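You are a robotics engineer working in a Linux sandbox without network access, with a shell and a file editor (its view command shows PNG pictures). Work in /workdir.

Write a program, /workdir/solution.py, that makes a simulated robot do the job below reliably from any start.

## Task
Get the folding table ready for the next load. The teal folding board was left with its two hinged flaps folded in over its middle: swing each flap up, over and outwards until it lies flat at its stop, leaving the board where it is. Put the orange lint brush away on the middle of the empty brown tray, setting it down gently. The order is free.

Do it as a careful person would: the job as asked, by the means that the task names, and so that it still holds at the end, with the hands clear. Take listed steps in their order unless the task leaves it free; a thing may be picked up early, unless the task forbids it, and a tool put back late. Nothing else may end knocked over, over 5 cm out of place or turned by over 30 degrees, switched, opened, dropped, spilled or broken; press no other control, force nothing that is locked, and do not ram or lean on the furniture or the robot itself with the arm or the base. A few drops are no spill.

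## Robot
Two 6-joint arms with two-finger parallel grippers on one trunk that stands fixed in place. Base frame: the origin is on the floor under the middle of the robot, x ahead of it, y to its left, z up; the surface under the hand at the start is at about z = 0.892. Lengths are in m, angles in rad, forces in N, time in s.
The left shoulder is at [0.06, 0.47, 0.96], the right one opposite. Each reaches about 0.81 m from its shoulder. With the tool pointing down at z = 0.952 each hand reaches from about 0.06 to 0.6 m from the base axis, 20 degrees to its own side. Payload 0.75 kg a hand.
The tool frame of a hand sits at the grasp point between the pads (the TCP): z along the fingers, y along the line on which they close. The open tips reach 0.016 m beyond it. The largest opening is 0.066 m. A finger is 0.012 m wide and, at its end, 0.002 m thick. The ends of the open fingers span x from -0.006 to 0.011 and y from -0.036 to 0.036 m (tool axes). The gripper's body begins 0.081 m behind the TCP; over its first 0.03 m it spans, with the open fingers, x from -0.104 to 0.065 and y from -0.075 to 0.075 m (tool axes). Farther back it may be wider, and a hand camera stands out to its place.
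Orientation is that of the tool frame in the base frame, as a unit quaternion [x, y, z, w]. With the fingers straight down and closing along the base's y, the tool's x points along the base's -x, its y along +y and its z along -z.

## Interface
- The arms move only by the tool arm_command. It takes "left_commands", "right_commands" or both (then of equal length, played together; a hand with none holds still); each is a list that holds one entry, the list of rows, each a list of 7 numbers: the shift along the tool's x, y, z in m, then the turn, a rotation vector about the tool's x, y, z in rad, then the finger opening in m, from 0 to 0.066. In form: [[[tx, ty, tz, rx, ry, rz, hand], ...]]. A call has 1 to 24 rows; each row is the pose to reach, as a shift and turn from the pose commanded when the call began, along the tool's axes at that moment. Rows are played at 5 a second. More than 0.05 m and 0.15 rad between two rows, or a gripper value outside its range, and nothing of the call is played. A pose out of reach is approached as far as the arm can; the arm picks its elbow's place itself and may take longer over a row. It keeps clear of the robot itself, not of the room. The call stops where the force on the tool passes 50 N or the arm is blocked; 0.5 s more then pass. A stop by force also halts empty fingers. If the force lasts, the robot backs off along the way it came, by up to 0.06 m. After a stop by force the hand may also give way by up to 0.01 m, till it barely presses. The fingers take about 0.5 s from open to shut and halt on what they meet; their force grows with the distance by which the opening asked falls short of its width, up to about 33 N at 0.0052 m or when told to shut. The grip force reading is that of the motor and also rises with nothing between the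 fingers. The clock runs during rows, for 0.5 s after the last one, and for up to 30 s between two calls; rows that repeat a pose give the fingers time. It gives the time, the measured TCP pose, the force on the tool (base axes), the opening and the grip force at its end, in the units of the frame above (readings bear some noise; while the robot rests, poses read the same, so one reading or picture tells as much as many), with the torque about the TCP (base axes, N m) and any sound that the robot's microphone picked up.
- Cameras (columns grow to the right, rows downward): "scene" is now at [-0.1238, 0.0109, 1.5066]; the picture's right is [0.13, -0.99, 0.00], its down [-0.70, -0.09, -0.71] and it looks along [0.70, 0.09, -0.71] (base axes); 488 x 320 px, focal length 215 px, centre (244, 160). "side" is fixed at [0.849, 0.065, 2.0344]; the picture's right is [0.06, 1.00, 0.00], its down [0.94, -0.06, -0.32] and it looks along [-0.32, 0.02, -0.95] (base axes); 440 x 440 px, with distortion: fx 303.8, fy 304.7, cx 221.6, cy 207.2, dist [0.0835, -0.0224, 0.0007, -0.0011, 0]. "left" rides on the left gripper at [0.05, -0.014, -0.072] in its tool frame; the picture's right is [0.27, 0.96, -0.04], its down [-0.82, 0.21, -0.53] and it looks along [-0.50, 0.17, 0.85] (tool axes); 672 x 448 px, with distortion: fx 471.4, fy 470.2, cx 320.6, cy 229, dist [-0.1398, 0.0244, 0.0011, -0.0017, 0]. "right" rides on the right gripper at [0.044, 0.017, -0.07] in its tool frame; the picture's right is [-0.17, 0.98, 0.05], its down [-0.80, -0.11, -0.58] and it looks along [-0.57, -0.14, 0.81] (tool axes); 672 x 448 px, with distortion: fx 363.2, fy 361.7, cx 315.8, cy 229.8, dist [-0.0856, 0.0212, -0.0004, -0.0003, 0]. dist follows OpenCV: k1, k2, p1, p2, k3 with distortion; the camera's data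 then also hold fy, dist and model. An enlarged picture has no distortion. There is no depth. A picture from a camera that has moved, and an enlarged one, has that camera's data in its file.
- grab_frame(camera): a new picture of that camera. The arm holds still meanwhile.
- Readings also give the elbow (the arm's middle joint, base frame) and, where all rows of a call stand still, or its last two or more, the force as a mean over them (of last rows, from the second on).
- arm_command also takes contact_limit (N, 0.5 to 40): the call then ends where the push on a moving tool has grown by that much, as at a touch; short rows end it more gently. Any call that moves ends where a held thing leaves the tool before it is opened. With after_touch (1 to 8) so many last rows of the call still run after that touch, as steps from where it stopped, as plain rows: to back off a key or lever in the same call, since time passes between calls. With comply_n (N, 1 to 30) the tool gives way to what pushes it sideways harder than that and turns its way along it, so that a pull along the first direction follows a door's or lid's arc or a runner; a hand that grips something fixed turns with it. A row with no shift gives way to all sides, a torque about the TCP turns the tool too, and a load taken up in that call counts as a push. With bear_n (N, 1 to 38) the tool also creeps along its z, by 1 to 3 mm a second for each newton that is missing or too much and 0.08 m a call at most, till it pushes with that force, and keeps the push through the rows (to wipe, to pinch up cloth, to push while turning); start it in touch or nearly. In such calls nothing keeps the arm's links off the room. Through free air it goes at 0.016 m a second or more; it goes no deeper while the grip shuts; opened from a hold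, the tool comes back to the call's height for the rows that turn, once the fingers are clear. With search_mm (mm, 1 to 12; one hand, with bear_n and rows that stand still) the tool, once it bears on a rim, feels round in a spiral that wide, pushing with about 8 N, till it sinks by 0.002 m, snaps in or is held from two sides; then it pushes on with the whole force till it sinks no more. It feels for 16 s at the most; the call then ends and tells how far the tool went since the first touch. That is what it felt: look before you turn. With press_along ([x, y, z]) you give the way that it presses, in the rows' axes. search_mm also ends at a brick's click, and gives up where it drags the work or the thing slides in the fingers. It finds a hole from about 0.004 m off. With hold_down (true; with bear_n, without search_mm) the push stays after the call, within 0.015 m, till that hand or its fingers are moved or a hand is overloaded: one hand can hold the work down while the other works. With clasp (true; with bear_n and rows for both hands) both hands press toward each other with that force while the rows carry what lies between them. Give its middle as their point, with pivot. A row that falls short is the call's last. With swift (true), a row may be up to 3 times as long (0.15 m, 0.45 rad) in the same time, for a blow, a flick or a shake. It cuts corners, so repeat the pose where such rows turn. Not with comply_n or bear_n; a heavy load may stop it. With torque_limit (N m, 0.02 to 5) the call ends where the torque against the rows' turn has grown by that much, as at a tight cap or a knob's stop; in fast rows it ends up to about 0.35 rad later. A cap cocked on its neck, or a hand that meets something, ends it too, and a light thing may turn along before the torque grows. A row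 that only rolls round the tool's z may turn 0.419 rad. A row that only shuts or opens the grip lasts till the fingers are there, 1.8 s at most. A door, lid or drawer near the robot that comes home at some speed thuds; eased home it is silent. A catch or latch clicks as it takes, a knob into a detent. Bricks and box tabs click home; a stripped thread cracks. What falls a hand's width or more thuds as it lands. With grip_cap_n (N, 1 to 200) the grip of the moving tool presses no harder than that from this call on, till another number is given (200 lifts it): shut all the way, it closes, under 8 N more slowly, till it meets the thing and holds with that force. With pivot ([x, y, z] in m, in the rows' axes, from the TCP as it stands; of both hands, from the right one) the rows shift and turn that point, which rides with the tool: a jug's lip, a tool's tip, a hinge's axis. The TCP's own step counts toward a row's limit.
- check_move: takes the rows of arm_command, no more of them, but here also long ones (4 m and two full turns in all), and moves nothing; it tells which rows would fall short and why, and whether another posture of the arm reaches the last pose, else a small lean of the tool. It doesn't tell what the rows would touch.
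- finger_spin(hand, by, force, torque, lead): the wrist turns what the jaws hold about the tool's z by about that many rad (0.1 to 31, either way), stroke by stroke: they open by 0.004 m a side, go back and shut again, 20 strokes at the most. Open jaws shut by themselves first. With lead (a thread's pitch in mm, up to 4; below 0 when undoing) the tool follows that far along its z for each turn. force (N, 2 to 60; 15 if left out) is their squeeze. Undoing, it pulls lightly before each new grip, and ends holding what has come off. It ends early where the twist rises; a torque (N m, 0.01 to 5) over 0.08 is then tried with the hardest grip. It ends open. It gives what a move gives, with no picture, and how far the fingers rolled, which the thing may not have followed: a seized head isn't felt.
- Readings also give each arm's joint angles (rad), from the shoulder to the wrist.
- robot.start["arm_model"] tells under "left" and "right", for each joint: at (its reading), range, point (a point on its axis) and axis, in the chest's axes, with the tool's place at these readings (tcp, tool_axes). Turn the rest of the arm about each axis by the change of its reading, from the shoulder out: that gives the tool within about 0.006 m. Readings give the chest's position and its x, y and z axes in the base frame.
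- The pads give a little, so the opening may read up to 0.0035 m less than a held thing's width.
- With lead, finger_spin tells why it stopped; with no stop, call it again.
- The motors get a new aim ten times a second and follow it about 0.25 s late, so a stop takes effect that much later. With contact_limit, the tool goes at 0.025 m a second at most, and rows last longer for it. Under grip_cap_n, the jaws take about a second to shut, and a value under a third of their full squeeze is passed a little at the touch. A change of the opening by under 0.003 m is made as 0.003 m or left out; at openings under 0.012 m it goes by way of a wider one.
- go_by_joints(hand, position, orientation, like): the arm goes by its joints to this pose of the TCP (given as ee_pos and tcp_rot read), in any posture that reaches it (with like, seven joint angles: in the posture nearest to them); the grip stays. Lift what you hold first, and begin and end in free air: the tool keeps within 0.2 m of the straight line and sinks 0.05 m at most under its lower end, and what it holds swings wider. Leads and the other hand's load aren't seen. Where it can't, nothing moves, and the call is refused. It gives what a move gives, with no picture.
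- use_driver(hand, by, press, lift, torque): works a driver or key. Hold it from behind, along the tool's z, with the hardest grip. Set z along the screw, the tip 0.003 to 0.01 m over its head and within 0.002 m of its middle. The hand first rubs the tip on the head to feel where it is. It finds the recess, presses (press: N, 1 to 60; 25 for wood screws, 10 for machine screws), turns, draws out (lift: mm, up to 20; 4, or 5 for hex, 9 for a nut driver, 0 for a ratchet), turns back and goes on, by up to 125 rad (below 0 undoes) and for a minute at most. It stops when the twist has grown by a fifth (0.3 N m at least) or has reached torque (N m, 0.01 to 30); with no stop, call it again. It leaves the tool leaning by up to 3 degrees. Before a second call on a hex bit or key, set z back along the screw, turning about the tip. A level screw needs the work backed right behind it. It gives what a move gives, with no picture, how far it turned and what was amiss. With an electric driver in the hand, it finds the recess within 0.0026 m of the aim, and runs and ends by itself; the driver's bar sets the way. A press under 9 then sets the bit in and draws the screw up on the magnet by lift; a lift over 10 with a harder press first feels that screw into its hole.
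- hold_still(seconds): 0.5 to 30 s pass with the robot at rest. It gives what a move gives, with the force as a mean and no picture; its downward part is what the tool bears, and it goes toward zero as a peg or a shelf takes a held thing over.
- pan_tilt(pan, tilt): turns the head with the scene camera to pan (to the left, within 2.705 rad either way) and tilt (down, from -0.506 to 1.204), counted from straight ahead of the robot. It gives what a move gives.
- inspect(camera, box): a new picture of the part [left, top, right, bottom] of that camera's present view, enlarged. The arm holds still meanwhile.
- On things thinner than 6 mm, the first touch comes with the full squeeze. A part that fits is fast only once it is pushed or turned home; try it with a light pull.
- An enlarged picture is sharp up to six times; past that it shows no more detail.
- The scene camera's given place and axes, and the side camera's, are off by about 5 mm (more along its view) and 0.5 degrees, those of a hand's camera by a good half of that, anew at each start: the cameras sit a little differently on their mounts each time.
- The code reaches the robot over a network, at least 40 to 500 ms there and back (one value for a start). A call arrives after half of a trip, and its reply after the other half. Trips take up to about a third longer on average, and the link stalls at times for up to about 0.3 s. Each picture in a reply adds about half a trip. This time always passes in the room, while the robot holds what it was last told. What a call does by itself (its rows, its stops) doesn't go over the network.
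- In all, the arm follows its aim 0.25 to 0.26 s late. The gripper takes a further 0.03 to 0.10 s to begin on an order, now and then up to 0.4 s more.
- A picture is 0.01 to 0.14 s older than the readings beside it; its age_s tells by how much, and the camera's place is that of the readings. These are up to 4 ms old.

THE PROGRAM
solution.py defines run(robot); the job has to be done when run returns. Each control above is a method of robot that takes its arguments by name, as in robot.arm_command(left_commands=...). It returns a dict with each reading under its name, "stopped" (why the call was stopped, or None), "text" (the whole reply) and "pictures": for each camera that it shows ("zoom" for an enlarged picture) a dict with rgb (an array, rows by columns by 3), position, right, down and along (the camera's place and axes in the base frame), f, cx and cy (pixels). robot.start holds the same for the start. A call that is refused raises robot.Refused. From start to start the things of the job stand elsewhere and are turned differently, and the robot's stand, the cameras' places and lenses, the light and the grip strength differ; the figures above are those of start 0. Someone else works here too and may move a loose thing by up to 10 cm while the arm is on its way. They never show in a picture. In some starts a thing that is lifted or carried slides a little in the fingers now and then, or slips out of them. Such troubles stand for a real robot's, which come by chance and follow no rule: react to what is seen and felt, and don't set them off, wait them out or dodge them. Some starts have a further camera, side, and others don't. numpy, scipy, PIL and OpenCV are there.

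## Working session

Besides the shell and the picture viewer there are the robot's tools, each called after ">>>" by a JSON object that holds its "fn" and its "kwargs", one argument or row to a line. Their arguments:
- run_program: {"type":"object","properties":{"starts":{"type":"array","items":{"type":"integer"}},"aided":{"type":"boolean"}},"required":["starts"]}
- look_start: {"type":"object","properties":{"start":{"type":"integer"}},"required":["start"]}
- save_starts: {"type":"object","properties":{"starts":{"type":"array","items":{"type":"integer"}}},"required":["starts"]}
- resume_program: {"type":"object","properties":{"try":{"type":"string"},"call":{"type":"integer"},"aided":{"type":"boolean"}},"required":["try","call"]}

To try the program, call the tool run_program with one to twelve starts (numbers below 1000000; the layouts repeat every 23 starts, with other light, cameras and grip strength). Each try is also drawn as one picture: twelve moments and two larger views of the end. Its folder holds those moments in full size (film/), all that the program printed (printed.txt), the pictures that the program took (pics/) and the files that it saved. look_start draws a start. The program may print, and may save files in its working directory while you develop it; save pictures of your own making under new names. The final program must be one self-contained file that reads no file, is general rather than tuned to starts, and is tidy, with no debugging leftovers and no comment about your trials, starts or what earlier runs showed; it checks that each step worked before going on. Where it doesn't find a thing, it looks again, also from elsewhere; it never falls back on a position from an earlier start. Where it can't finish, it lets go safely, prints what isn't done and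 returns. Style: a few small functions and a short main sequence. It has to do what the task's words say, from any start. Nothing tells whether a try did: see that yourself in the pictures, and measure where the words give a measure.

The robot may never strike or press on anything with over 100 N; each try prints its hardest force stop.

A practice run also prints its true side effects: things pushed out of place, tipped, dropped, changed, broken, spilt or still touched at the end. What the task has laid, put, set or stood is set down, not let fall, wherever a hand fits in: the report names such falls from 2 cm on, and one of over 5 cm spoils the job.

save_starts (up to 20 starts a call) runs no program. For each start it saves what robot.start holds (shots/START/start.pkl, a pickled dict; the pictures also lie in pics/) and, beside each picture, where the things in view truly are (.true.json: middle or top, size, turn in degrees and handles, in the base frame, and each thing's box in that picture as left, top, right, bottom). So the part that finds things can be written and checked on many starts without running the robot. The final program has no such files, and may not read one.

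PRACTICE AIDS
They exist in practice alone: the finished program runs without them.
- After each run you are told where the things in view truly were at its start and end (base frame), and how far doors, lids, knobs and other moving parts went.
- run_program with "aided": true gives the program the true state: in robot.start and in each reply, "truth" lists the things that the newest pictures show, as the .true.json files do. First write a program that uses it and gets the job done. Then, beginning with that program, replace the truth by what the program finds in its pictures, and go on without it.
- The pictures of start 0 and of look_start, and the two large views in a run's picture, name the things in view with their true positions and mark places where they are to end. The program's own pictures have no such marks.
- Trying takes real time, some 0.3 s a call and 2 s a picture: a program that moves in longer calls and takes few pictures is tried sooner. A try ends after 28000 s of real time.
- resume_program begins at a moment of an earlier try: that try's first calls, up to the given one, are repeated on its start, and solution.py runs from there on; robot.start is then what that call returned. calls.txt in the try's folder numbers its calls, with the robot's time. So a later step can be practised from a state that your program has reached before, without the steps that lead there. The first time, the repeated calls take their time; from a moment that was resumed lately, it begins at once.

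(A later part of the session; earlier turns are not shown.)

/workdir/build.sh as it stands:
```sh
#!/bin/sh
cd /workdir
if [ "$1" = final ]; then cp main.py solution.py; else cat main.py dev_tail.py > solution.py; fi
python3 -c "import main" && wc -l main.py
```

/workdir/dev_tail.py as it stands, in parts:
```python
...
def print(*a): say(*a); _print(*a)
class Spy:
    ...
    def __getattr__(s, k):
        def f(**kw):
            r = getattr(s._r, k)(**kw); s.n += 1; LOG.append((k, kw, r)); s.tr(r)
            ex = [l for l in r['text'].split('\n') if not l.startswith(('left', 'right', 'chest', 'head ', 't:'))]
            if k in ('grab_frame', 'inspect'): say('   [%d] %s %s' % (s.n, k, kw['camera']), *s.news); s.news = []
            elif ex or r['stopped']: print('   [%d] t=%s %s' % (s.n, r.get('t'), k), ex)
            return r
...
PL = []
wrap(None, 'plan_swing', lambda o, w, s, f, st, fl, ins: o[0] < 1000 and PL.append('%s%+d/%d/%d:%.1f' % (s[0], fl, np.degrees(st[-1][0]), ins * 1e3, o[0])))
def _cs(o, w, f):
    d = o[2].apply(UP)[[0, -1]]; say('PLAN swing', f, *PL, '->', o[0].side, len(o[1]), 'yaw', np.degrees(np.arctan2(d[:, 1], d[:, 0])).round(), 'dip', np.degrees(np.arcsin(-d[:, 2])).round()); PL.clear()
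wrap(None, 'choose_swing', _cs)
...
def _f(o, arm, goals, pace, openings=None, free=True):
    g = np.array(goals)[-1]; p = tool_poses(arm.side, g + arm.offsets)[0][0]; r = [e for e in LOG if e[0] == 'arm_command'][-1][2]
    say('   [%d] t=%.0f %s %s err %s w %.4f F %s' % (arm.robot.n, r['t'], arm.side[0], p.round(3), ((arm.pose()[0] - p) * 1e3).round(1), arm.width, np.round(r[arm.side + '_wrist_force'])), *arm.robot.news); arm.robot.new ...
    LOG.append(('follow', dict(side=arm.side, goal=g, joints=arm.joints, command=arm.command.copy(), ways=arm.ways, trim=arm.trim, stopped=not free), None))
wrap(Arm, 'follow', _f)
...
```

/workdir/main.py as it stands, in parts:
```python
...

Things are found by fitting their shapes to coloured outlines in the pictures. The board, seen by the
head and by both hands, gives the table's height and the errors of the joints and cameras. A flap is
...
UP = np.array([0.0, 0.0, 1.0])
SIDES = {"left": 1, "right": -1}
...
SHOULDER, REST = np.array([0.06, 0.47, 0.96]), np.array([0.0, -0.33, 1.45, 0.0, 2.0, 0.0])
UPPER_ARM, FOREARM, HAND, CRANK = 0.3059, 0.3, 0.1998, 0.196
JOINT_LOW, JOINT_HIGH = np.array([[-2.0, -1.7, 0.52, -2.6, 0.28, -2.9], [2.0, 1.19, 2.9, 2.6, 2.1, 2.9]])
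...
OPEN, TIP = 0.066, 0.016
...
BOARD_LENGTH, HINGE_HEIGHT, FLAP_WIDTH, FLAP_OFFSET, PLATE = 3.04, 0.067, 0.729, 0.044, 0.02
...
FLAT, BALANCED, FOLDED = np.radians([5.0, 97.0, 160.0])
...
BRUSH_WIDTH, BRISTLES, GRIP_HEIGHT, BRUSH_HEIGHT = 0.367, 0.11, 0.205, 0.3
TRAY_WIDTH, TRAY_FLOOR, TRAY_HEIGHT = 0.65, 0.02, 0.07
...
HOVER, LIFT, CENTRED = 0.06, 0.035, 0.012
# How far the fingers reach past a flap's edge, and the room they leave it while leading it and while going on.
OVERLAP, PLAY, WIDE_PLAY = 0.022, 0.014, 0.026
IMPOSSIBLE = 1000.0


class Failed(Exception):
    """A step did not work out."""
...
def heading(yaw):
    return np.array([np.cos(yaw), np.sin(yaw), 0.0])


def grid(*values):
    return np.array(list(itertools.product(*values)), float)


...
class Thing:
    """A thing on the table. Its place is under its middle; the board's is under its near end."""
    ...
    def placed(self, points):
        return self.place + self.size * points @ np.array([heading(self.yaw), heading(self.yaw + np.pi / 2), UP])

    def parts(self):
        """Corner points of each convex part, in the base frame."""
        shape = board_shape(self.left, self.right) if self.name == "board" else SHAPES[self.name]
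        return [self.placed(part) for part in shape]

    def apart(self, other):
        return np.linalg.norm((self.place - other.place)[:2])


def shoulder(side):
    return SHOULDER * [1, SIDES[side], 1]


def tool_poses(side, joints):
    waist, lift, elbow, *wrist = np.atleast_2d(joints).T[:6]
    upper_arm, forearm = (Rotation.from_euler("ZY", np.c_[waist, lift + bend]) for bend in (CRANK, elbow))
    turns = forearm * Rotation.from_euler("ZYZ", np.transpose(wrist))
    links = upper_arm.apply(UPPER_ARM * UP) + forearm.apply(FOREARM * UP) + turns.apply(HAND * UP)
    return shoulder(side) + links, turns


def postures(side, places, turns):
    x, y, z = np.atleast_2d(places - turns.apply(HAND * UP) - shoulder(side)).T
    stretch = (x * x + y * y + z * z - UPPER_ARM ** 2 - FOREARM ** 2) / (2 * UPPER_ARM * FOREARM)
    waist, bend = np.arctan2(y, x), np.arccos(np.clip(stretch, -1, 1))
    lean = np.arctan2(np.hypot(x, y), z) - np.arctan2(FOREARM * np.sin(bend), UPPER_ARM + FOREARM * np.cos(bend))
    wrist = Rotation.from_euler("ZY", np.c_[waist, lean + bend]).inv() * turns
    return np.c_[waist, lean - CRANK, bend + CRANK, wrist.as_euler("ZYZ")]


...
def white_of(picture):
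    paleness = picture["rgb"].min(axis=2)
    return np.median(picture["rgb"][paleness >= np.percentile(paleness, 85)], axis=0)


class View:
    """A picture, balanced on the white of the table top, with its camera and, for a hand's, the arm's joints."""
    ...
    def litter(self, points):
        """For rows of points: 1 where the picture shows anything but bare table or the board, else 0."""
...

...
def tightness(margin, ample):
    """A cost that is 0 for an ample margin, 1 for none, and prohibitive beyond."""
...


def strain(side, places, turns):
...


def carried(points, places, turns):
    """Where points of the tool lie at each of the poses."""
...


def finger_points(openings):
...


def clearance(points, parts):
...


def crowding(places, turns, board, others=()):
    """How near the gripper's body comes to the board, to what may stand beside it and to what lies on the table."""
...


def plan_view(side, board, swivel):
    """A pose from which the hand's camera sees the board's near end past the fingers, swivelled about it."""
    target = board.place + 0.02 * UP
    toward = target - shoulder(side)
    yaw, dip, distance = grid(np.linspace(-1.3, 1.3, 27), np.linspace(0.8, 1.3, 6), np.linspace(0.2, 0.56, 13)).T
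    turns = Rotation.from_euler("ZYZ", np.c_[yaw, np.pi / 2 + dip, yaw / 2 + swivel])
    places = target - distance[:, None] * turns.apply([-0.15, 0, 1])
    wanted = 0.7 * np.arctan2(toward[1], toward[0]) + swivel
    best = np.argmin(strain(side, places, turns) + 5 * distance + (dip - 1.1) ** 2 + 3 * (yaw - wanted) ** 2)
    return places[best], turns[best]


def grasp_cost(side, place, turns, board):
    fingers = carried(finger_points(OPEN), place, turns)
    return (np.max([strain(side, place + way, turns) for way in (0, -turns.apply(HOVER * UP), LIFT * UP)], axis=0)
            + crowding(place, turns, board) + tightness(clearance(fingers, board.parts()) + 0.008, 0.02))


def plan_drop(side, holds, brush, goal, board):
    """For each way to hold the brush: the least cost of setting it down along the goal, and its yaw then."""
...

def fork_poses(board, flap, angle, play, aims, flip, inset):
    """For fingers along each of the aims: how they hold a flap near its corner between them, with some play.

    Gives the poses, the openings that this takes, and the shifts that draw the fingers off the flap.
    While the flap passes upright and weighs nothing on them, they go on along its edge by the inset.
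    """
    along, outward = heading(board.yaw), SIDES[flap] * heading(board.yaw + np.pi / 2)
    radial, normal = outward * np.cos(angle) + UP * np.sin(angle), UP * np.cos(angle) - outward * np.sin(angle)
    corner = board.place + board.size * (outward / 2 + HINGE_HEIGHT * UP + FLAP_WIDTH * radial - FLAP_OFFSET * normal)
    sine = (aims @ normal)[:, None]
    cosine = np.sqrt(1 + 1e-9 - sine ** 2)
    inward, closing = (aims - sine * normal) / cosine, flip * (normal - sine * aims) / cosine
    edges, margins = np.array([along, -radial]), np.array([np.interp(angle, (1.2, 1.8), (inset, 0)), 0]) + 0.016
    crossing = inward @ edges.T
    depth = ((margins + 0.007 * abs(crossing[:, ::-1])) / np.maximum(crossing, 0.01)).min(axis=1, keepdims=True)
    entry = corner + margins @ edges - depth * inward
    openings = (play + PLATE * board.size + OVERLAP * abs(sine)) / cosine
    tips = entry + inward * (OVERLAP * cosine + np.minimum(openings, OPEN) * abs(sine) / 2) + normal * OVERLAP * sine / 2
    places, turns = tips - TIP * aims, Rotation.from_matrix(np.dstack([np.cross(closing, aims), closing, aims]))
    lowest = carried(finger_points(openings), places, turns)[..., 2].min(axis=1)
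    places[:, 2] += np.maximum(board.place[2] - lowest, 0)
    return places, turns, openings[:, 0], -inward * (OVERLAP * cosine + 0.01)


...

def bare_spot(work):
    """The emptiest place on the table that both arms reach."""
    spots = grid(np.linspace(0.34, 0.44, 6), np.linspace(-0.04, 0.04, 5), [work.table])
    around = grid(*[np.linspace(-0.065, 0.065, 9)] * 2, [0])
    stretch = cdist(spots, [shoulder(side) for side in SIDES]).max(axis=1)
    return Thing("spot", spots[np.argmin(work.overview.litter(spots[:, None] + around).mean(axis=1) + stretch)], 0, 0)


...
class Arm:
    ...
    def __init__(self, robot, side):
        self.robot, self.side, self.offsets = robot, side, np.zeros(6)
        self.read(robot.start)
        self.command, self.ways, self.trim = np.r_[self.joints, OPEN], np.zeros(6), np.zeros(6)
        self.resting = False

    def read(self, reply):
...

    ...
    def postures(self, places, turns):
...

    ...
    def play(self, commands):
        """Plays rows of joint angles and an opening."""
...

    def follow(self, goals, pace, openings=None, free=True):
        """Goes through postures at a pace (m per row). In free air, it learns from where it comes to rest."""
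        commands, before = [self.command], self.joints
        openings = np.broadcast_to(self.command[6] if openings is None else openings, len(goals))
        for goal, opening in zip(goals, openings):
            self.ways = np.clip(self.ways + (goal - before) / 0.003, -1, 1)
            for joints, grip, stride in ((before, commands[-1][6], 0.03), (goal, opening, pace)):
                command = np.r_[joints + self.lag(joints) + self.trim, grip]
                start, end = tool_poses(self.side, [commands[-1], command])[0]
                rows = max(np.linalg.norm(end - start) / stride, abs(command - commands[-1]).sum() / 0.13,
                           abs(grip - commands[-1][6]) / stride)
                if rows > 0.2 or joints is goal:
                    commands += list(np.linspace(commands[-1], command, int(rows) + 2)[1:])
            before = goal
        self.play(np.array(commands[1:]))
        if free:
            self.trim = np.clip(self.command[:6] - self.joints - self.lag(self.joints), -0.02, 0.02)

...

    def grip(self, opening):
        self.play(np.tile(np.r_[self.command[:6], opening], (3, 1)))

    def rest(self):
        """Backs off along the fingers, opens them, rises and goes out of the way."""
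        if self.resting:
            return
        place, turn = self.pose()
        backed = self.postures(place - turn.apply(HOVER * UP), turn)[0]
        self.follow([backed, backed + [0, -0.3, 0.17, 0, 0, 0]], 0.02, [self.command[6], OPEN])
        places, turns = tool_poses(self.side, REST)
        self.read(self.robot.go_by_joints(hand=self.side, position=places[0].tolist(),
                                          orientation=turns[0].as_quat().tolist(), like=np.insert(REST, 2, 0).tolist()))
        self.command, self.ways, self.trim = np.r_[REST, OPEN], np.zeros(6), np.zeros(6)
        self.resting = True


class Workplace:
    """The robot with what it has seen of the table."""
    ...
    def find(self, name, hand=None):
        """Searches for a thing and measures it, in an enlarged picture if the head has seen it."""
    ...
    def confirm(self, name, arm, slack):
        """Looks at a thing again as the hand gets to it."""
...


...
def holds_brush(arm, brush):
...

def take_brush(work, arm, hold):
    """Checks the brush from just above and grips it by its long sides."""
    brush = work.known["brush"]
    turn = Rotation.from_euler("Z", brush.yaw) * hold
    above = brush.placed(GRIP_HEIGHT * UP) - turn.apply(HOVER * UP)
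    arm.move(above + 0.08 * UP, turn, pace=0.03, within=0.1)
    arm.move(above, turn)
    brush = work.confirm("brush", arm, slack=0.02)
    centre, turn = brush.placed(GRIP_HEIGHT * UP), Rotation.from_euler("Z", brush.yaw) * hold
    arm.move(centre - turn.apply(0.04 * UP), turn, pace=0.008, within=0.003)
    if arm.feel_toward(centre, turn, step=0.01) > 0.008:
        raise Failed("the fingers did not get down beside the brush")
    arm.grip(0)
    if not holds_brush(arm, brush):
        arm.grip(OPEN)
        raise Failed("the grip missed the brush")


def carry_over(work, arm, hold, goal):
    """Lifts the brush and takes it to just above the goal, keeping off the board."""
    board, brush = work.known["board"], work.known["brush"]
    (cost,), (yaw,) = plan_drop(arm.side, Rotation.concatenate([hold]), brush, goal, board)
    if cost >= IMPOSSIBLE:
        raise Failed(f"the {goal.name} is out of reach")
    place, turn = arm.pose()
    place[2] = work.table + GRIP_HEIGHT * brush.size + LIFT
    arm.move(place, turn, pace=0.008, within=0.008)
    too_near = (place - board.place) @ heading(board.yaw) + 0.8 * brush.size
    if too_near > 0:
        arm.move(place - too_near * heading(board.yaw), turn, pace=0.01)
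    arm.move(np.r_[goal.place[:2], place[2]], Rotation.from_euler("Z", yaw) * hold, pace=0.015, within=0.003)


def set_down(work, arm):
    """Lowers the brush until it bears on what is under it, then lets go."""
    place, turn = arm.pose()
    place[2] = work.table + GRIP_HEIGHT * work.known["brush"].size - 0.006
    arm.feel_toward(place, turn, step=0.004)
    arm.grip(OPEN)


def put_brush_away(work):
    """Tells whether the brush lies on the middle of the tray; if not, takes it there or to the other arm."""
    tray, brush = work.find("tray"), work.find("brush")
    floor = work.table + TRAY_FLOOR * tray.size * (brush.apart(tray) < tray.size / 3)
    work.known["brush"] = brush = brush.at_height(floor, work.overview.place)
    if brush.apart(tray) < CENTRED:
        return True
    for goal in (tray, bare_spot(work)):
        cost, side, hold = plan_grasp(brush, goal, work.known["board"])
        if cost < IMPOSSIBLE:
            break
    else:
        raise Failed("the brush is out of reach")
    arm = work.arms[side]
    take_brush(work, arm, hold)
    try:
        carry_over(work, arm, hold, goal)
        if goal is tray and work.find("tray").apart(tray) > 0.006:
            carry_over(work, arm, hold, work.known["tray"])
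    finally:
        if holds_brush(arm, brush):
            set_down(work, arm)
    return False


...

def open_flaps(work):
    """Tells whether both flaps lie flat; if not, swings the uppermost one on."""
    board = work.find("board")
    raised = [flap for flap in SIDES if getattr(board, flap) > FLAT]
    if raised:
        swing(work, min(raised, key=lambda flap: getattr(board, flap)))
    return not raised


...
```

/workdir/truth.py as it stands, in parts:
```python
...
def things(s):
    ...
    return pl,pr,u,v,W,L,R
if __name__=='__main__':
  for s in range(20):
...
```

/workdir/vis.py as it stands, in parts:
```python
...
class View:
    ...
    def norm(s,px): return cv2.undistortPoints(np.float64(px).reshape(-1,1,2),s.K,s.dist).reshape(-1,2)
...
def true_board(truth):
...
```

```bash
cd /workdir && cp main.py v/main_007.py && python3 - <<'E'
s=open('main.py').read()
def rep(a,b,n=1):
    global s
    assert s.count(a)>=1,a
    assert n==0 or s.count(a)==n,(a,s.count(a))
    s=s.replace(a,b)
def between(a,b,new):
    global s
    i=s.index(a);j=s.index(b,i);s=s[:i]+new+s[j:]
rep("""    waist, bend = np.arctan2(y, x), np.arccos(np.clip(stretch, -1, 1))
""","""    waist, bend = np.arctan2(y, x), np.maximum(np.arccos(stretch.clip(-1, 1)), JOINT_LOW[2] - CRANK - 0.03)
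""")
rep('''def postures(side, places, turns):
''','''def postures(side, places, turns):
    """Joint angles for the poses; toward one that is too far, the arm stretches just past its limit."""
''')
rep('''OVERLAP, PLAY, WIDE_PLAY = 0.022, 0.014, 0.026
''','''OVERLAP, PLAY, WIDE_PLAY = 0.022, 0.014, 0.026
# Where they may cross its edge, from its near outer corner: along the board and toward the hinge.
CROSSINGS = np.array([(0, 0.022), (0.022, 0), (0, 0.05), (0.055, 0)])
''')
between("def plan_view","def grasp_cost",'''def plan_view(side, board, swivel):
    """A pose from which the hand's camera sees the board's near end past the fingers, swivelled about it."""
    target = board.place + 0.02 * UP
    toward = target - shoulder(side)
    yaw, dip, height = grid(np.linspace(-1.4, 1.4, 29), np.linspace(0.3, 1.3, 11), np.linspace(0.17, 0.32, 6)).T
    turns = Rotation.from_euler("ZYZ", np.c_[yaw, np.pi / 2 + dip, yaw / 2 + swivel])
    sight = turns.apply([-0.15, 0, 1])
    distance = height / -sight[:, 2]
    places, wanted = target - distance[:, None] * sight, 0.7 * np.arctan2(toward[1], toward[0]) + swivel
    costs = strain(side, places, turns) + 5 * abs(distance) + (dip - 1.1) ** 2 + 3 * (yaw - wanted) ** 2
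    if costs.min() >= IMPOSSIBLE:
        raise Failed(f"the {side} hand gets no view of the board")
    return places[costs.argmin()], turns[costs.argmin()]


''')
between("def fork_poses","def bare_spot",'''def fork_poses(board, flap, angle, play, crossing, aims, flip):
    """For fingers along each of the aims: how they hold a flap between them, with some play.

    Gives the poses, the openings, the shifts that draw the fingers off, and by how much the tips are within its edges.
    """
    along, outward = heading(board.yaw), SIDES[flap] * heading(board.yaw + np.pi / 2)
    radial, normal = outward * np.cos(angle) + UP * np.sin(angle), UP * np.cos(angle) - outward * np.sin(angle)
    corner = board.place + board.size * (outward / 2 + HINGE_HEIGHT * UP + FLAP_WIDTH * radial - FLAP_OFFSET * normal)
    edges, sine = np.array([along, -radial]), (aims @ normal)[:, None]
    cosine = np.sqrt(1 + 1e-9 - sine ** 2)
    inward, closing = (aims - sine * normal) / cosine, flip * (normal - sine * aims) / cosine
    askew = np.arccos(np.clip(inward @ edges[crossing.argmin()], 0.1, 1))[:, None]
    overlap = OVERLAP + 0.008 * np.tan(askew) / cosine
    openings = (play + PLATE * board.size + overlap * abs(sine)) / cosine
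    beyond = OVERLAP * cosine + np.minimum(openings, OPEN) * abs(sine) / 2
    places = corner + crossing @ edges + beyond * inward + normal * overlap * sine / 2 - TIP * aims
    turns = Rotation.from_matrix(np.dstack([np.cross(closing, aims), closing, aims]))
    lowest = carried(finger_points(openings), places, turns)[..., 2].min(axis=1)
    places[:, 2] += np.maximum(board.place[2] - lowest, 0)
    purchase = (crossing + OVERLAP * aims @ edges.T).min(axis=1)
    return places, turns, openings[:, 0], -inward * (overlap * cosine + 0.01), purchase


def plan_swing(work, side, flap, stations, flip):
    """The least cost of leading a flap through stations (angle, play, crossing), and the fingers' aim at each."""
    board, others = work.known["board"], work.known["brush"].parts() if "brush" in work.known else []
    aims = Rotation.from_euler("ZY", grid(np.linspace(-1.5, 1.5, 31), np.linspace(0.1, 1.2, 12))).apply([1, 0, 0])
    fixed = [part for part, name in zip(board.parts(), ("middle", *SIDES)) if name != flap]
    totals, before, links = np.zeros(len(aims)), None, []
    for index, station in enumerate(stations):
        places, turns, openings, away, purchase = fork_poses(board, flap, *station, aims, flip)
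        joints = postures(side, places, turns)
        if index:
            steps = totals[:, None] + 2 * cdist(before, joints, "sqeuclidean")
            totals, links = steps.min(axis=0), [steps.argmin(axis=0)] + links
        totals += tightness(OPEN - openings, 0.04) + tightness(purchase - 0.008, 0.008)
        for at in [places] if 0 < index < len(stations) - 1 else [places, places + away]:
            fingers = carried(finger_points(openings), at, turns)
            in_litter = work.overview.litter(fingers) * (fingers[..., 2] < board.place[2] + 0.025)
            totals += (strain(side, at, turns) + crowding(at, turns, replace(board, **{flap: station[0]}), others)
                       + tightness(clearance(fingers, fixed + others), 0.012) + 0.3 * in_litter.sum(axis=1))
        if totals.min() >= IMPOSSIBLE:
            return IMPOSSIBLE, None
        before = joints
    chosen = list(itertools.accumulate(links, lambda later, link: link[later], initial=totals.argmin()))
    return totals.min(), aims[chosen[::-1]]


def choose_swing(work, flap):
    """The arm and the path that lay a flap flat or, where that is too far for one arm, stand it upright.

    The fingers keep their place on its edge, so as not to drag the board, except where it is balanced.
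    """
    board, plans = work.known["board"], []
    start = getattr(board, flap)
    strokes = [(0, crossing, crossing) for crossing in CROSSINGS]
    if start > BALANCED + 0.25:
        strokes = [*itertools.product([0], CROSSINGS[:2], CROSSINGS), *zip([BALANCED - 0.06] * 2, CROSSINGS, CROSSINGS)]
    for (end, first, last), side, flip in itertools.product(strokes, SIDES, (1, -1)):
        angles = np.linspace(start, end, int((start - end) / 0.18) + 2)
        stations = [(start, WIDE_PLAY, first)] + [(angle, PLAY, first if angle > BALANCED else last) for angle in angles]
        cost, aims = plan_swing(work, side, flap, stations, flip)
        plans.append((cost + 5 * (end > 0) + 20 * np.linalg.norm(last - first), side, stations, aims, flip))
    cost, side, stations, aims, flip = min(plans, key=lambda plan: plan[0])
    if cost >= IMPOSSIBLE or start < 0.3:
        raise Failed(f"no hand gets at the {flap} flap")
    places, turns, openings, aways, _ = zip(*[fork_poses(board, flap, *station, aim[None], flip)
                                              for station, aim in zip(stations, aims)])
    return work.arms[side], np.vstack(places), Rotation.concatenate(turns), np.hstack(openings), np.vstack(aways)


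''')
rep("self.command, self.ways, self.trim = np.r_[self.joints, OPEN], np.zeros(6), np.zeros(6)\n        self.resting = False","self.command, self.ways, self.resting = np.r_[self.joints, OPEN], np.zeros(6), False")
rep("self.command, self.ways, self.trim = np.r_[REST, OPEN], np.zeros(6), np.zeros(6)\n        self.resting = True","self.command, self.ways, self.resting = np.r_[REST, OPEN], np.zeros(6), True")
rep('''openings=None, free=True):
        """Goes through postures at a pace (m per row). In free air, it learns from where it comes to rest."""''','''openings=None):
        """Goes through postures at a pace (m per row), taking up a joint's friction before it turns back."""''')
rep(" + self.trim, grip]",", grip]")
between("        if free:","    def grip(self",'''
    def move(self, place, turn, pace=0.02, opening=None):
        """Goes to a pose along a straight line."""
        start = self.pose()[0]
        shares = np.linspace(0, 1, int(np.linalg.norm(place - start) / 0.08) + 2)[1:, None]
        between = self.joints + self.offsets + shares * (self.postures(place, turn) - self.joints)
        self.follow(self.postures(start + shares * (place - start), tool_poses(self.side, between)[1]), pace, opening)

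    def meets_something(self, start, end, turn, steps):
        """Goes along a line in steps until the tool stays a whole step behind; tells whether it did."""
        step = (end - start) / steps
        for goal in np.linspace(start + step, end, steps):
            self.move(goal, turn, pace=np.linalg.norm(step) / 2)
            if (goal - self.pose()[0]) @ step > step @ step:
                return True
        return False

''')
between("def take_brush","def put_brush_away",'''def take_brush(work, arm, hold):
    """Checks the brush from just above and grips it by its long sides; gives the grip's height over its foot."""
    brush = work.known["brush"]
    turn = Rotation.from_euler("Z", brush.yaw) * hold
    above = brush.placed(GRIP_HEIGHT * UP) - turn.apply(HOVER * UP)
    arm.move(above + 0.08 * UP, turn, pace=0.03)
    arm.move(above, turn)
    brush = work.confirm("brush", arm, slack=0.02)
    centre, turn = brush.placed(GRIP_HEIGHT * UP), Rotation.from_euler("Z", brush.yaw) * hold
    above = centre - turn.apply(0.04 * UP)
    arm.move(above, turn, pace=0.008)
    if arm.meets_something(above, centre, turn, steps=4):
        raise Failed("the fingers did not get down beside the brush")
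    arm.grip(0)
    if not holds_brush(arm, brush):
        arm.grip(OPEN)
        raise Failed("the grip missed the brush")
    return arm.pose()[0][2] - brush.place[2]


def carry_over(work, arm, hold, goal):
    """Lifts the brush and takes it to just above the goal, keeping off the board."""
    board, brush = work.known["board"], work.known["brush"]
    (cost,), (yaw,) = plan_drop(arm.side, Rotation.concatenate([hold]), brush, goal, board)
    if cost >= IMPOSSIBLE:
        raise Failed(f"the {goal.name} is out of reach")
    place, turn = arm.pose()
    place[2] = work.table + GRIP_HEIGHT * brush.size + LIFT
    arm.move(place, turn, pace=0.008)
    too_near = (place - board.place) @ heading(board.yaw) + 0.8 * brush.size
    if too_near > 0:
        arm.move(place - too_near * heading(board.yaw), turn, pace=0.01)
    place[:2], turn = goal.place[:2], Rotation.from_euler("Z", yaw) * hold
    arm.move(place, turn, pace=0.015)
    return place, turn


def set_down(arm, place, turn, height):
    """Lowers the brush to the height at which it should bear, and on until it does; eases off and lets go."""
    place = np.r_[place[:2], height]
    arm.move(place + 0.002 * UP, turn, pace=0.003)
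    arm.meets_something(place + 0.002 * UP, place - 0.014 * UP, turn, steps=4)
    arm.move(*arm.pose())
    arm.grip(OPEN)


''')
between("    take_brush(work, arm, hold)\n","def open_flaps",'''    height = take_brush(work, arm, hold)
    pose = arm.pose()
    try:
        pose = carry_over(work, arm, hold, goal)
        if goal is tray and work.find("tray").apart(tray) > 0.006:
            pose = carry_over(work, arm, hold, work.known["tray"])
    finally:
        if holds_brush(arm, brush):
            set_down(arm, *pose, work.table + TRAY_FLOOR * tray.size + height)
    return False


def swing(work, flap):
    """Slips the fingers over a flap's edge, leads it round its hinge and draws them off again."""
    arm, places, turns, openings, aways = choose_swing(work, flap)
    before = places[0] + aways[0]
    above = before - turns[0].apply(HOVER * UP) + 0.02 * UP
    arm.move(above + 0.05 * UP, turns[0], pace=0.03)
    arm.move(above, turns[0])
    work.confirm("board", arm, slack=0.008)
    arm.move(before, turns[0], pace=0.01, opening=openings[0])
    arm.move(places[0], turns[0], pace=0.005)
    path = arm.postures(places, turns)
    for index in range(1, len(path), 3):
        arm.follow(path[index:index + 3], 0.008, openings[index:index + 3])
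    arm.move(places[-1] + aways[-1], turns[-1], pace=0.002)


''')
open('main.py','w').write(s)
s=open('dev_tail.py').read()
rep("'head ', 't:'))","'head ', 't:', 'stops so far'))")
rep("lambda o, w, s, f, st, fl, ins: o[0] < 1000 and PL.append('%s%+d/%d/%d:%.1f' % (s[0], fl, np.degrees(st[-1][0]), ins * 1e3, o[0]))","lambda o, w, s, f, st, fl: o[0] < 1000 and PL.append((o[0] + 5 * (st[-1][0] > 0) + 20 * np.linalg.norm(st[0][2] - st[-1][2]), '%s%+d/%d/%s%s:%.1f' % (s[0], fl, np.degrees(st[-1][0]), *['esES'[abs(CROSSINGS - st[i][2]).sum(1).argmin()] for i in (0, -1)], o[0])))")
rep("f, *PL, '->'","f, *[p for _, p in sorted(PL)[:5]], '->'")
rep("openings=None, free=True","openings=None")
rep("trim=arm.trim, stopped=not free","trim=np.zeros(6), stopped=pace < 0.004")
open('dev_tail.py','w').write(s)
E
./build.sh; cat > t_plan2.py <<'E'
import pickle,sys,os,time,numpy as np,multiprocessing as mp
os.chdir('/tmp');sys.path.insert(0,'/workdir')
import solution as S,truth,vis
from solution import *
def one(s):
    out=[];S.say=lambda *a:out.append(' '.join(map(str,a)))
    class R: start=pickle.load(open(f'/workdir/shots/{s}/start.pkl','rb'))
    w=Workplace(R);th=truth.things(s);p,yaw,W=vis.true_board(th)
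    b=Thing('board',p+0.015*W*heading(yaw),yaw,W);w.table=p[2]
    pic=R.start['pictures']['scene'];w.overview=View('scene',pic,white_of(pic),None)
    w.overview.masks['litter']&=cv2.dilate(cv2.morphologyEx(np.uint8(w.overview.masks['robot']),cv2.MORPH_OPEN,np.ones((3,3))),np.ones((7,7)))==0
    if 'v' in sys.argv[1]:
      for side in SIDES:
        o=side[0]
        for sw in (-.55,0,.55):
            pl,t=plan_view(side,replace(b,place=b.place+0.03*UP),sw);d=t.apply(UP);o+=' %s y%d d%d'%((pl-p[2]*UP).round(2),np.degrees(np.arctan2(d[1],d[0])),np.degrees(np.arcsin(-d[2])))
        out.append(o)
    if 's' in sys.argv[1]:
      for flap in ('right','left'):
        for k in range(2):
            w.known['board']=b;t=time.time()
            try: arm,pl,tu,op,aw=S.choose_swing(w,flap)
            except Failed as e: out.append('FAILED '+str(e));break
            out[-1]+=' %.1fs'%(time.time()-t)
            if pl[-1][2]-p[2]<0.06: break
            b=replace(b,**{flap:BALANCED})
        b=replace(b,**{flap:0})
    return '\n'.join('%2d y=%.2f %s'%(s,p[1],o) for o in out)
if __name__=='__main__':
    with mp.Pool(4) as P: print('\n'.join(P.map(one,range(20))))
E
nproc; OMP_NUM_THREADS=1 python3 t_plan2.py v | sed 's/  */ /g'; OMP_NUM_THREADS=1 python3 t_plan2.py s | sed 's/  */ /g;s/PLAN swing //'
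```

```text
766 main.py
2
 0 y=0.37 l [0.52 0.4 0.22] y-40 d74 [0.51 0.38 0.22] y-5 d74 [0.52 0.36 0.22] y22 d74
 0 y=0.37 r [0.2 0.13 0.22] y28 d28 [0.33 0.14 0.22] y45 d34 [0.41 0.08 0.25] y68 d34
 1 y=0.10 l [0.52 0.15 0.22] y-57 d68 [0.52 0.13 0.22] y-28 d74 [0.49 0.1 0.22] y5 d68
 1 y=0.10 r [0.42 0.05 0.22] y11 d51 [0.46 0.02 0.22] y34 d57 [0.49 0. 0.22] y57 d57
 2 y=0.16 l [0.5 0.2 0.22] y-51 d74 [0.49 0.19 0.22] y-22 d74 [0.49 0.16 0.22] y11 d74
 2 y=0.16 r [0.36 0.08 0.22] y17 d45 [0.4 0.07 0.22] y34 d51 [0.47 0.03 0.22] y68 d51
 3 y=-0.40 l [ 0.38 -0.07 0.22] y-74 d28 [ 0.33 -0.13 0.22] y-57 d34 [ 0.16 -0.13 0.22] y-34 d28
 3 y=-0.40 r [ 0.46 -0.39 0.22] y-22 d74 [ 0.46 -0.41 0.22] y5 d74 [ 0.47 -0.42 0.22] y40 d74
 4 y=0.02 l [0.5 0.08 0.22] y-63 d68 [0.47 0.06 0.22] y-28 d68 [0.44 0.04 0.22] y0 d63
 4 y=0.02 r [ 0.41 -0.01 0.22] y5 d57 [ 0.45 -0.03 0.22] y28 d63 [ 0.49 -0.06 0.22] y63 d63
 5 y=0.36 l [0.5 0.39 0.22] y-40 d74 [0.48 0.37 0.22] y-5 d74 [0.49 0.36 0.22] y22 d74
 5 y=0.36 r [0.3 0.13 0.22] y40 d34 [0.31 0.14 0.22] y45 d34 [0.42 0.06 0.25] y74 d34
 6 y=-0.32 l [ 0.44 -0.06 0.22] y-74 d34 [ 0.35 -0.09 0.25] y-51 d40 [ 0.28 -0.11 0.22] y-34 d34
 6 y=-0.32 r [ 0.49 -0.32 0.22] y-17 d74 [ 0.49 -0.33 0.22] y11 d74 [ 0.5 -0.35 0.22] y45 d74
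 7 y=0.10 l [0.47 0.14 0.22] y-57 d74 [0.46 0.13 0.22] y-28 d74 [0.45 0.11 0.22] y5 d74
 7 y=0.10 r [0.35 0.05 0.22] y11 d51 [0.4 0.02 0.22] y34 d57 [ 0.45 -0.01 0.22] y68 d57
 8 y=0.10 l [0.52 0.16 0.22] y-57 d68 [0.5 0.14 0.22] y-22 d68 [0.5 0.11 0.22] y5 d68
 8 y=0.10 r [0.42 0.04 0.22] y17 d51 [0.47 0.02 0.22] y40 d57 [ 0.49 -0.02 0.22] y63 d51
 9 y=0.09 l [0.5 0.14 0.22] y-57 d68 [0.47 0.13 0.22] y-28 d68 [0.45 0.1 0.22] y5 d63
 9 y=0.09 r [0.35 0.03 0.22] y11 d45 [ 0.41 -0. 0.22] y34 d51 [ 0.46 -0.03 0.22] y63 d51
10 y=0.15 l [0.51 0.18 0.22] y-51 d74 [0.5 0.17 0.22] y-22 d74 [0.5 0.15 0.22] y11 d74
10 y=0.15 r [0.37 0.07 0.22] y17 d45 [0.42 0.06 0.22] y34 d51 [0.49 0.02 0.22] y68 d51
11 y=0.12 l [0.52 0.17 0.22] y-51 d68 [0.49 0.15 0.22] y-22 d68 [0.47 0.13 0.22] y5 d63
11 y=0.12 r [0.38 0.04 0.22] y17 d45 [0.44 0.01 0.22] y40 d51 [ 0.49 -0.04 0.22] y68 d45
12 y=0.18 l [0.48 0.21 0.22] y-51 d74 [0.46 0.2 0.22] y-22 d74 [0.46 0.18 0.22] y11 d74
12 y=0.18 r [0.34 0.08 0.22] y22 d45 [0.39 0.07 0.22] y40 d51 [0.45 0.05 0.22] y68 d51
13 y=0.37 l [0.49 0.39 0.22] y-40 d74 [0.48 0.37 0.22] y-5 d74 [0.48 0.36 0.22] y22 d74
13 y=0.37 r [0.3 0.13 0.22] y40 d34 [0.3 0.14 0.22] y45 d34 [0.41 0.06 0.25] y74 d34
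14 y=0.06 l [0.49 0.12 0.22] y-57 d68 [0.49 0.09 0.22] y-28 d74 [0.46 0.08 0.22] y0 d68
14 y=0.06 r [0.42 0.02 0.22] y11 d57 [0.45 0. 0.22] y34 d63 [ 0.47 -0.04 0.22] y63 d57
15 y=0.13 l [0.48 0.17 0.22] y-57 d74 [0.46 0.16 0.22] y-22 d74 [0.44 0.14 0.22] y5 d68
15 y=0.13 r [0.33 0.05 0.22] y17 d45 [0.38 0.04 0.22] y34 d51 [0.45 0. 0.22] y68 d51
16 y=0.13 l [0.47 0.17 0.22] y-57 d74 [0.45 0.15 0.22] y-22 d74 [0.45 0.14 0.22] y5 d74
16 y=0.13 r [0.36 0.06 0.22] y17 d51 [0.39 0.05 0.22] y34 d57 [0.45 0.02 0.22] y68 d57
17 y=0.06 l [0.51 0.13 0.22] y-57 d63 [0.5 0.1 0.22] y-28 d68 [0.47 0.07 0.22] y0 d63
17 y=0.06 r [0.42 0.01 0.22] y11 d51 [ 0.46 -0.02 0.22] y34 d57 [ 0.5 -0.04 0.22] y63 d57
18 y=0.13 l [0.51 0.17 0.22] y-57 d74 [0.49 0.15 0.22] y-22 d74 [0.49 0.14 0.22] y5 d74
18 y=0.13 r [0.4 0.06 0.22] y17 d51 [0.45 0.04 0.22] y40 d57 [ 0.48 -0. 0.22] y68 d51
19 y=0.11 l [0.54 0.16 0.22] y-57 d68 [0.52 0.14 0.22] y-22 d68 [0.49 0.11 0.22] y5 d63
19 y=0.11 r [0.4 0.05 0.22] y11 d45 [0.45 0.01 0.22] y34 d51 [ 0.51 -0.02 0.22] y63 d51
 0 y=0.37 right l+1/93/ss:0.2 l+1/0/se:4.7 l-1/93/ss:0.6 l+1/0/ee:6.6 l+1/93/ee:2.1 -> left 7 yaw [-63. -63.] dip [52. 52.] 11.2s
 0 y=0.37 right l+1/0/ee:4.0 l+1/0/EE:5.6 l+1/0/ss:7.8 l-1/0/ee:10.4 l-1/0/EE:12.5 -> left 12 yaw [11. 34.] dip [40. 46.] 3.7s
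 0 y=0.37 left l-1/0/ss:5.0 l-1/0/ee:5.2 l-1/0/se:4.6 l-1/93/ss:0.2 l-1/93/ee:0.6 -> left 18 yaw [ 63. -34.] dip [34. 46.] 11.9s
 1 y=0.10 right l+1/93/ss:0.5 l-1/93/ss:0.5 l+1/93/ee:2.8 l-1/93/ee:3.0 -> left 7 yaw [-69. -52.] dip [40. 40.] 7.6s
 1 y=0.10 right r-1/0/ee:3.3 r+1/0/ee:3.4 r+1/0/EE:6.1 r-1/0/EE:7.7 r-1/0/ss:9.5 -> right 12 yaw [17. 17.] dip [29. 46.] 4.0s
 1 y=0.10 left l+1/0/ee:5.8 l-1/0/ee:5.8 l-1/93/ee:1.3 l-1/0/eE:6.7 l+1/93/ee:2.3 -> left 18 yaw [11. 17.] dip [40. 46.] 5.8s
 2 y=0.16 right l+1/93/ss:0.2 l-1/93/ss:0.3 l+1/93/ee:2.5 l-1/93/ee:2.6 l+1/0/sE:7.1 -> left 7 yaw [-86. -57.] dip [57. 57.] 9.5s
 2 y=0.16 right l+1/0/EE:6.4 r+1/0/ee:6.5 r-1/0/ee:7.3 l+1/0/ee:9.3 r+1/0/EE:13.4 -> left 12 yaw [ 0. -17.] dip [46. 46.] 5.3s
 2 y=0.16 left l+1/93/ee:0.8 l-1/93/ee:0.8 l+1/0/eE:6.4 l-1/93/ss:2.0 l+1/93/ss:2.1 -> left 9 yaw [29. 34.] dip [40. 40.] 11.0s
 2 y=0.16 left l+1/0/EE:5.5 l+1/0/ee:6.9 l-1/0/EE:8.6 l-1/0/ss:10.2 l+1/0/ss:11.0 -> left 12 yaw [11. 17.] dip [46. 52.] 3.4s
 3 y=-0.40 right r+1/0/se:3.9 r+1/0/sE:3.7 r+1/93/ss:0.1 r-1/93/ss:0.2 r+1/0/ee:5.4 -> right 16 yaw [-40. 17.] dip [52. 46.] 9.1s
 3 y=-0.40 left r-1/0/sE:4.0 r-1/0/se:4.5 r-1/0/eE:4.7 r-1/0/ee:5.3 r-1/93/ss:0.3 -> right 18 yaw [ 69. -11.] dip [40. 46.] 9.7s
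 4 y=0.02 right l-1/93/ss:1.2 l+1/93/ss:1.2 r+1/0/ee:6.3 r-1/0/ee:6.3 r+1/93/ee:2.3 -> left 7 yaw [-34. -34.] dip [46. 34.] 10.9s
 4 y=0.02 right r-1/0/ee:3.4 r+1/0/ee:4.1 r-1/0/EE:5.4 r+1/0/EE:6.4 -> right 12 yaw [-0. 0.] dip [29. 46.] 6.0s
 4 y=0.02 left l-1/0/ee:6.3 l-1/93/ee:1.4 l+1/0/ee:7.6 l+1/93/ee:3.1 r-1/93/ee:4.5 -> left 18 yaw [-6. -6.] dip [40. 52.] 11.3s
 5 y=0.36 right l+1/93/ss:0.2 l-1/93/ss:0.6 l-1/93/ee:0.8 l+1/93/ee:1.1 l+1/0/sE:5.1 -> left 7 yaw [-80. -69.] dip [52. 57.] 8.7s
 5 y=0.36 right l+1/0/EE:4.3 l+1/0/ee:6.2 l-1/0/ee:14.8 l-1/0/EE:15.0 -> left 12 yaw [6. 6.] dip [46. 46.] 3.0s
 5 y=0.36 left l-1/93/ss:0.3 l+1/93/ee:0.4 l-1/93/ee:0.4 l+1/93/ss:0.6 l-1/0/eE:5.9 -> left 9 yaw [69. 74.] dip [34. 57.] 10.1s
 5 y=0.36 left l-1/0/EE:5.3 l+1/0/EE:5.7 l-1/0/ss:7.0 l-1/0/ee:7.1 l+1/0/ee:8.5 -> left 12 yaw [-17. -17.] dip [46. 46.] 2.9s
 6 y=-0.32 right r+1/0/ss:5.1 r+1/93/ss:0.2 r-1/93/ss:0.2 r+1/93/ee:0.8 r-1/93/ee:0.9 -> right 16 yaw [-46. 34.] dip [46. 46.] 11.7s
 6 y=-0.32 left r-1/93/ss:0.4 r+1/93/ee:1.3 r-1/93/ee:1.4 r+1/93/ss:1.7 r-1/0/sE:6.8 -> right 9 yaw [86. 74.] dip [34. 52.] 11.5s
 6 y=-0.32 left r-1/0/EE:5.6 r-1/0/ee:7.4 r+1/0/EE:14.7 r+1/0/ee:16.5 -> right 12 yaw [-6. 11.] dip [46. 46.] 3.7s
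 7 y=0.10 right r+1/0/ee:5.1 l+1/93/ss:0.2 l-1/93/ss:0.3 r+1/0/eE:5.6 l+1/93/ee:2.2 -> right 16 yaw [23. 6.] dip [23. 52.] 11.9s
 7 y=0.10 left l+1/0/ee:5.7 l-1/93/ee:0.8 l+1/93/ee:0.9 l+1/0/eE:5.6 l-1/0/eE:6.5 -> left 18 yaw [17. 11.] dip [40. 52.] 13.4s
 8 y=0.10 right l+1/93/ss:0.5 l-1/93/ss:0.5 l+1/93/ee:2.4 l-1/93/ee:2.6 -> left 7 yaw [-69. -46.] dip [46. 40.] 6.7s
 8 y=0.10 right r+1/0/ee:3.5 r-1/0/ee:3.5 r+1/0/EE:5.4 r-1/0/EE:6.0 r+1/0/ss:13.1 -> right 12 yaw [17. 17.] dip [23. 46.] 4.0s
 8 y=0.10 left l+1/0/ee:4.7 l-1/0/ee:5.3 l-1/0/eE:5.5 l-1/93/ee:1.1 l+1/0/eE:5.6 -> left 18 yaw [ 0. 17.] dip [34. 46.] 9.9s
 9 y=0.09 right r+1/0/ee:4.9 l-1/93/ss:0.4 l+1/93/ss:0.4 r+1/0/eE:5.3 l+1/93/ee:1.1 -> right 16 yaw [23. 11.] dip [17. 46.] 10.4s
 9 y=0.09 left l-1/0/ee:3.8 l+1/0/ee:4.8 l-1/0/eE:4.3 l-1/93/ee:0.8 l+1/0/eE:5.2 -> left 18 yaw [6. 6.] dip [34. 52.] 13.7s
10 y=0.15 right l+1/93/ss:0.2 l-1/93/ss:0.4 l-1/93/ee:2.1 l+1/93/ee:2.2 l+1/0/sE:8.0 -> left 7 yaw [-80. -57.] dip [52. 52.] 8.3s
10 y=0.15 right r-1/0/ee:4.5 r+1/0/ee:4.5 r+1/0/EE:6.7 l+1/0/EE:7.5 r-1/0/EE:9.5 -> right 12 yaw [23. 23.] dip [23. 46.] 3.7s
10 y=0.15 left l-1/93/ee:0.8 l+1/93/ee:0.9 l-1/93/ss:2.0 l+1/93/ss:2.2 l+1/0/eE:6.7 -> left 9 yaw [23. 23.] dip [40. 40.] 10.3s
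10 y=0.15 left l+1/0/EE:5.8 l+1/0/ee:6.4 l-1/0/EE:6.9 l-1/0/ss:7.1 l+1/0/ss:7.9 -> left 12 yaw [ 6. 34.] dip [46. 46.] 3.2s
11 y=0.12 right l+1/93/ss:0.3 l-1/93/ss:0.4 l+1/93/ee:2.2 l-1/93/ee:2.7 l+1/0/sE:15.0 -> left 7 yaw [-52. -52.] dip [40. 40.] 7.8s
11 y=0.12 right r+1/0/ee:2.5 r-1/0/ee:3.1 r+1/0/EE:4.1 r-1/0/EE:8.1 l+1/0/EE:14.7 -> right 12 yaw [17. 17.] dip [11. 46.] 3.4s
11 y=0.12 left l-1/93/ee:0.9 l-1/0/eE:5.6 l+1/93/ee:2.9 l+1/0/eE:7.9 l-1/93/ss:3.7 -> left 9 yaw [17. 17.] dip [40. 40.] 10.5s
11 y=0.12 left l-1/0/EE:4.7 l+1/0/EE:5.0 l+1/0/ee:8.5 l-1/0/ee:8.7 l-1/0/ss:10.0 -> left 12 yaw [0. 0.] dip [46. 52.] 3.3s
12 y=0.18 right l+1/0/se:4.3 l+1/93/ss:0.3 l-1/93/ss:0.4 l+1/0/sE:4.8 l+1/0/ee:6.4 -> left 16 yaw [-29. -6.] dip [57. 46.] 8.2s
12 y=0.18 left l+1/0/ee:4.6 l+1/0/se:4.8 l-1/93/ss:0.7 l+1/93/ss:0.7 l+1/93/ee:1.0 -> left 18 yaw [17. 23.] dip [40. 46.] 10.1s
13 y=0.37 right l+1/0/se:2.8 l+1/0/sE:3.6 l+1/0/ee:4.8 l+1/0/ss:4.9 l+1/93/ss:0.1 -> left 16 yaw [-34. 17.] dip [52. 46.] 9.3s
13 y=0.37 left l-1/0/ee:4.7 l-1/0/se:4.1 l-1/0/ss:5.1 l-1/93/ss:0.3 l+1/93/ss:0.6 -> left 18 yaw [ 23. -17.] dip [40. 46.] 10.1s
14 y=0.06 right l-1/93/ss:0.5 l+1/93/ss:0.5 r+1/0/ee:6.2 r+1/0/eE:6.6 l+1/93/ee:2.4 -> left 7 yaw [-46. -34.] dip [52. 40.] 10.2s
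14 y=0.06 right r-1/0/ee:3.0 r+1/0/ee:3.3 r+1/0/EE:3.9 r-1/0/EE:3.9 -> right 12 yaw [6. 6.] dip [29. 46.] 4.5s
14 y=0.06 left l-1/93/ee:1.1 l+1/93/ee:1.8 l-1/0/eE:6.7 l+1/0/eE:6.9 l+1/0/ee:8.7 -> left 9 yaw [ 6. 23.] dip [40. 40.] 9.6s
14 y=0.06 left l+1/0/EE:5.2 l-1/0/EE:5.5 l+1/0/ee:7.0 l-1/0/ee:7.7 l-1/0/ss:11.9 -> left 12 yaw [0. 0.] dip [46. 52.] 3.1s
15 y=0.13 right l+1/93/ss:0.2 l-1/93/ss:0.3 l+1/93/ee:1.3 l-1/93/ee:1.5 r+1/0/ee:7.8 -> left 7 yaw [-80. -52.] dip [52. 52.] 9.8s
15 y=0.13 right r+1/0/ee:2.1 r-1/0/ee:2.2 r+1/0/EE:2.7 r-1/0/EE:2.9 l+1/0/EE:6.5 -> right 12 yaw [11. 17.] dip [ 6. 46.] 4.3s
15 y=0.13 left l-1/0/ee:5.3 l+1/0/ee:5.3 l+1/0/eE:4.9 l-1/0/eE:4.9 l-1/93/ee:0.8 -> left 18 yaw [6. 6.] dip [34. 52.] 8.4s
16 y=0.13 right l+1/93/ss:0.4 l-1/93/ss:0.5 l+1/0/se:7.2 l+1/93/ee:3.0 l-1/93/ee:3.3 -> left 7 yaw [-86. -86.] dip [52. 52.] 8.5s
16 y=0.13 right r-1/0/ee:3.0 r+1/0/ee:3.4 r+1/0/EE:5.6 r-1/0/EE:6.1 l+1/0/ee:6.1 -> right 12 yaw [23. 17.] dip [34. 46.] 4.4s
16 y=0.13 left l+1/0/ee:4.7 l+1/93/ee:1.3 l-1/93/ee:1.4 l+1/0/se:5.9 l+1/93/ss:2.0 -> left 18 yaw [11. 29.] dip [40. 46.] 5.5s
17 y=0.06 right l+1/93/ss:0.9 l-1/93/ss:1.0 r+1/0/ee:7.4 l+1/93/ee:2.8 l-1/93/ee:3.0 -> left 7 yaw [-63. -52.] dip [34. 34.] 5.2s
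17 y=0.06 right r-1/0/ee:2.4 r+1/0/ee:2.7 r+1/0/EE:3.6 r-1/0/EE:3.8 r-1/0/ss:9.6 -> right 12 yaw [6. 6.] dip [29. 46.] 2.3s
17 y=0.06 left l-1/0/ee:5.7 l-1/93/ee:1.3 l-1/0/es:7.5 l+1/0/ee:8.6 l+1/93/ee:4.3 -> left 18 yaw [-0. 0.] dip [40. 52.] 4.7s
18 y=0.13 right l+1/93/ss:0.2 l-1/93/ss:0.4 l-1/93/ee:2.3 l+1/93/ee:2.3 l+1/0/se:14.0 -> left 7 yaw [-86. -63.] dip [52. 52.] 8.0s
18 y=0.13 right r-1/0/ee:2.9 r+1/0/ee:3.0 l+1/0/ee:13.5 r-1/0/EE:14.6 r+1/0/EE:14.9 -> right 12 yaw [17. 11.] dip [23. 46.] 3.5s
18 y=0.13 left l-1/93/ee:0.8 l+1/93/ee:0.9 l-1/93/ss:2.2 l+1/0/ee:7.4 l+1/93/ss:2.6 -> left 9 yaw [17. 17.] dip [40. 40.] 5.6s
18 y=0.13 left l+1/0/ee:6.4 l+1/0/EE:6.5 l-1/0/ss:6.5 l-1/0/EE:7.8 l+1/0/ss:8.0 -> left 12 yaw [ 0. 34.] dip [29. 46.] 1.5s
19 y=0.11 right l+1/93/ss:0.4 l-1/93/ss:0.5 l+1/93/ee:2.8 l-1/93/ee:3.0 -> left 7 yaw [-57. -46.] dip [40. 40.] 3.3s
19 y=0.11 right r+1/0/ee:3.4 r-1/0/ee:4.0 r+1/0/EE:6.5 r-1/0/EE:11.0 -> right 12 yaw [17. 11.] dip [17. 46.] 1.6s
19 y=0.11 left l-1/0/ee:4.4 l-1/0/eE:5.2 l-1/93/ee:1.0 l+1/0/ee:6.8 l-1/0/es:6.9 -> left 18 yaw [6. 6.] dip [40. 52.] 5.1s
```

```bash
cd /workdir && sed -i 's/cost + 5 \* (end > 0)/cost + 8 * (end > 0)/; s/5 \* abs(distance) + (dip - 1.1) \*\* 2 + 3 \* (yaw - wanted) \*\* 2/4 * abs(distance) + 3 * (dip - 1) ** 2 + 3 * (yaw - wanted) ** 2/' main.py && sed -i 's/o\[0\] + 5 \*/o[0] + 8 */' dev_tail.py && ./build.sh && OMP_NUM_THREADS=1 python3 t_plan2.py v | sed 's/  */ /g' | head -14
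```

```text
766 main.py
 0 y=0.37 l [0.49 0.42 0.22] y-40 d63 [0.46 0.38 0.22] y-5 d63 [0.47 0.35 0.22] y22 d63
 0 y=0.37 r [0.33 0.14 0.22] y40 d34 [0.33 0.14 0.22] y45 d34 [0.41 0.08 0.25] y68 d34
 1 y=0.10 l [0.51 0.17 0.22] y-57 d63 [0.47 0.14 0.22] y-22 d63 [0.47 0.1 0.22] y5 d63
 1 y=0.10 r [0.42 0.05 0.22] y11 d51 [0.46 0.02 0.22] y34 d57 [0.49 0. 0.22] y57 d57
 2 y=0.16 l [0.47 0.23 0.22] y-51 d63 [0.45 0.2 0.22] y-22 d63 [0.44 0.16 0.22] y11 d63
 2 y=0.16 r [0.36 0.08 0.22] y17 d45 [0.4 0.07 0.22] y34 d51 [0.47 0.03 0.22] y68 d51
 3 y=-0.40 l [ 0.36 -0.11 0.25] y-68 d34 [ 0.33 -0.13 0.22] y-57 d34 [ 0.16 -0.13 0.22] y-34 d28
 3 y=-0.40 r [ 0.42 -0.37 0.22] y-22 d63 [ 0.41 -0.41 0.22] y5 d63 [ 0.43 -0.45 0.22] y40 d63
 4 y=0.02 l [0.49 0.1 0.22] y-63 d63 [0.45 0.07 0.22] y-28 d63 [0.44 0.04 0.22] y0 d63
 4 y=0.02 r [ 0.41 -0.01 0.22] y5 d57 [ 0.45 -0.03 0.22] y28 d63 [ 0.49 -0.06 0.22] y63 d63
 5 y=0.36 l [0.46 0.42 0.22] y-40 d63 [0.44 0.38 0.22] y-5 d63 [0.45 0.34 0.22] y22 d63
 5 y=0.36 r [0.3 0.13 0.22] y40 d34 [0.31 0.14 0.22] y45 d34 [0.42 0.06 0.25] y74 d34
 6 y=-0.32 l [ 0.44 -0.06 0.22] y-74 d34 [ 0.35 -0.09 0.25] y-51 d40 [ 0.28 -0.11 0.22] y-34 d34
 6 y=-0.32 r [ 0.45 -0.3 0.22] y-22 d63 [ 0.44 -0.34 0.22] y11 d63 [ 0.47 -0.38 0.22] y45 d63
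```

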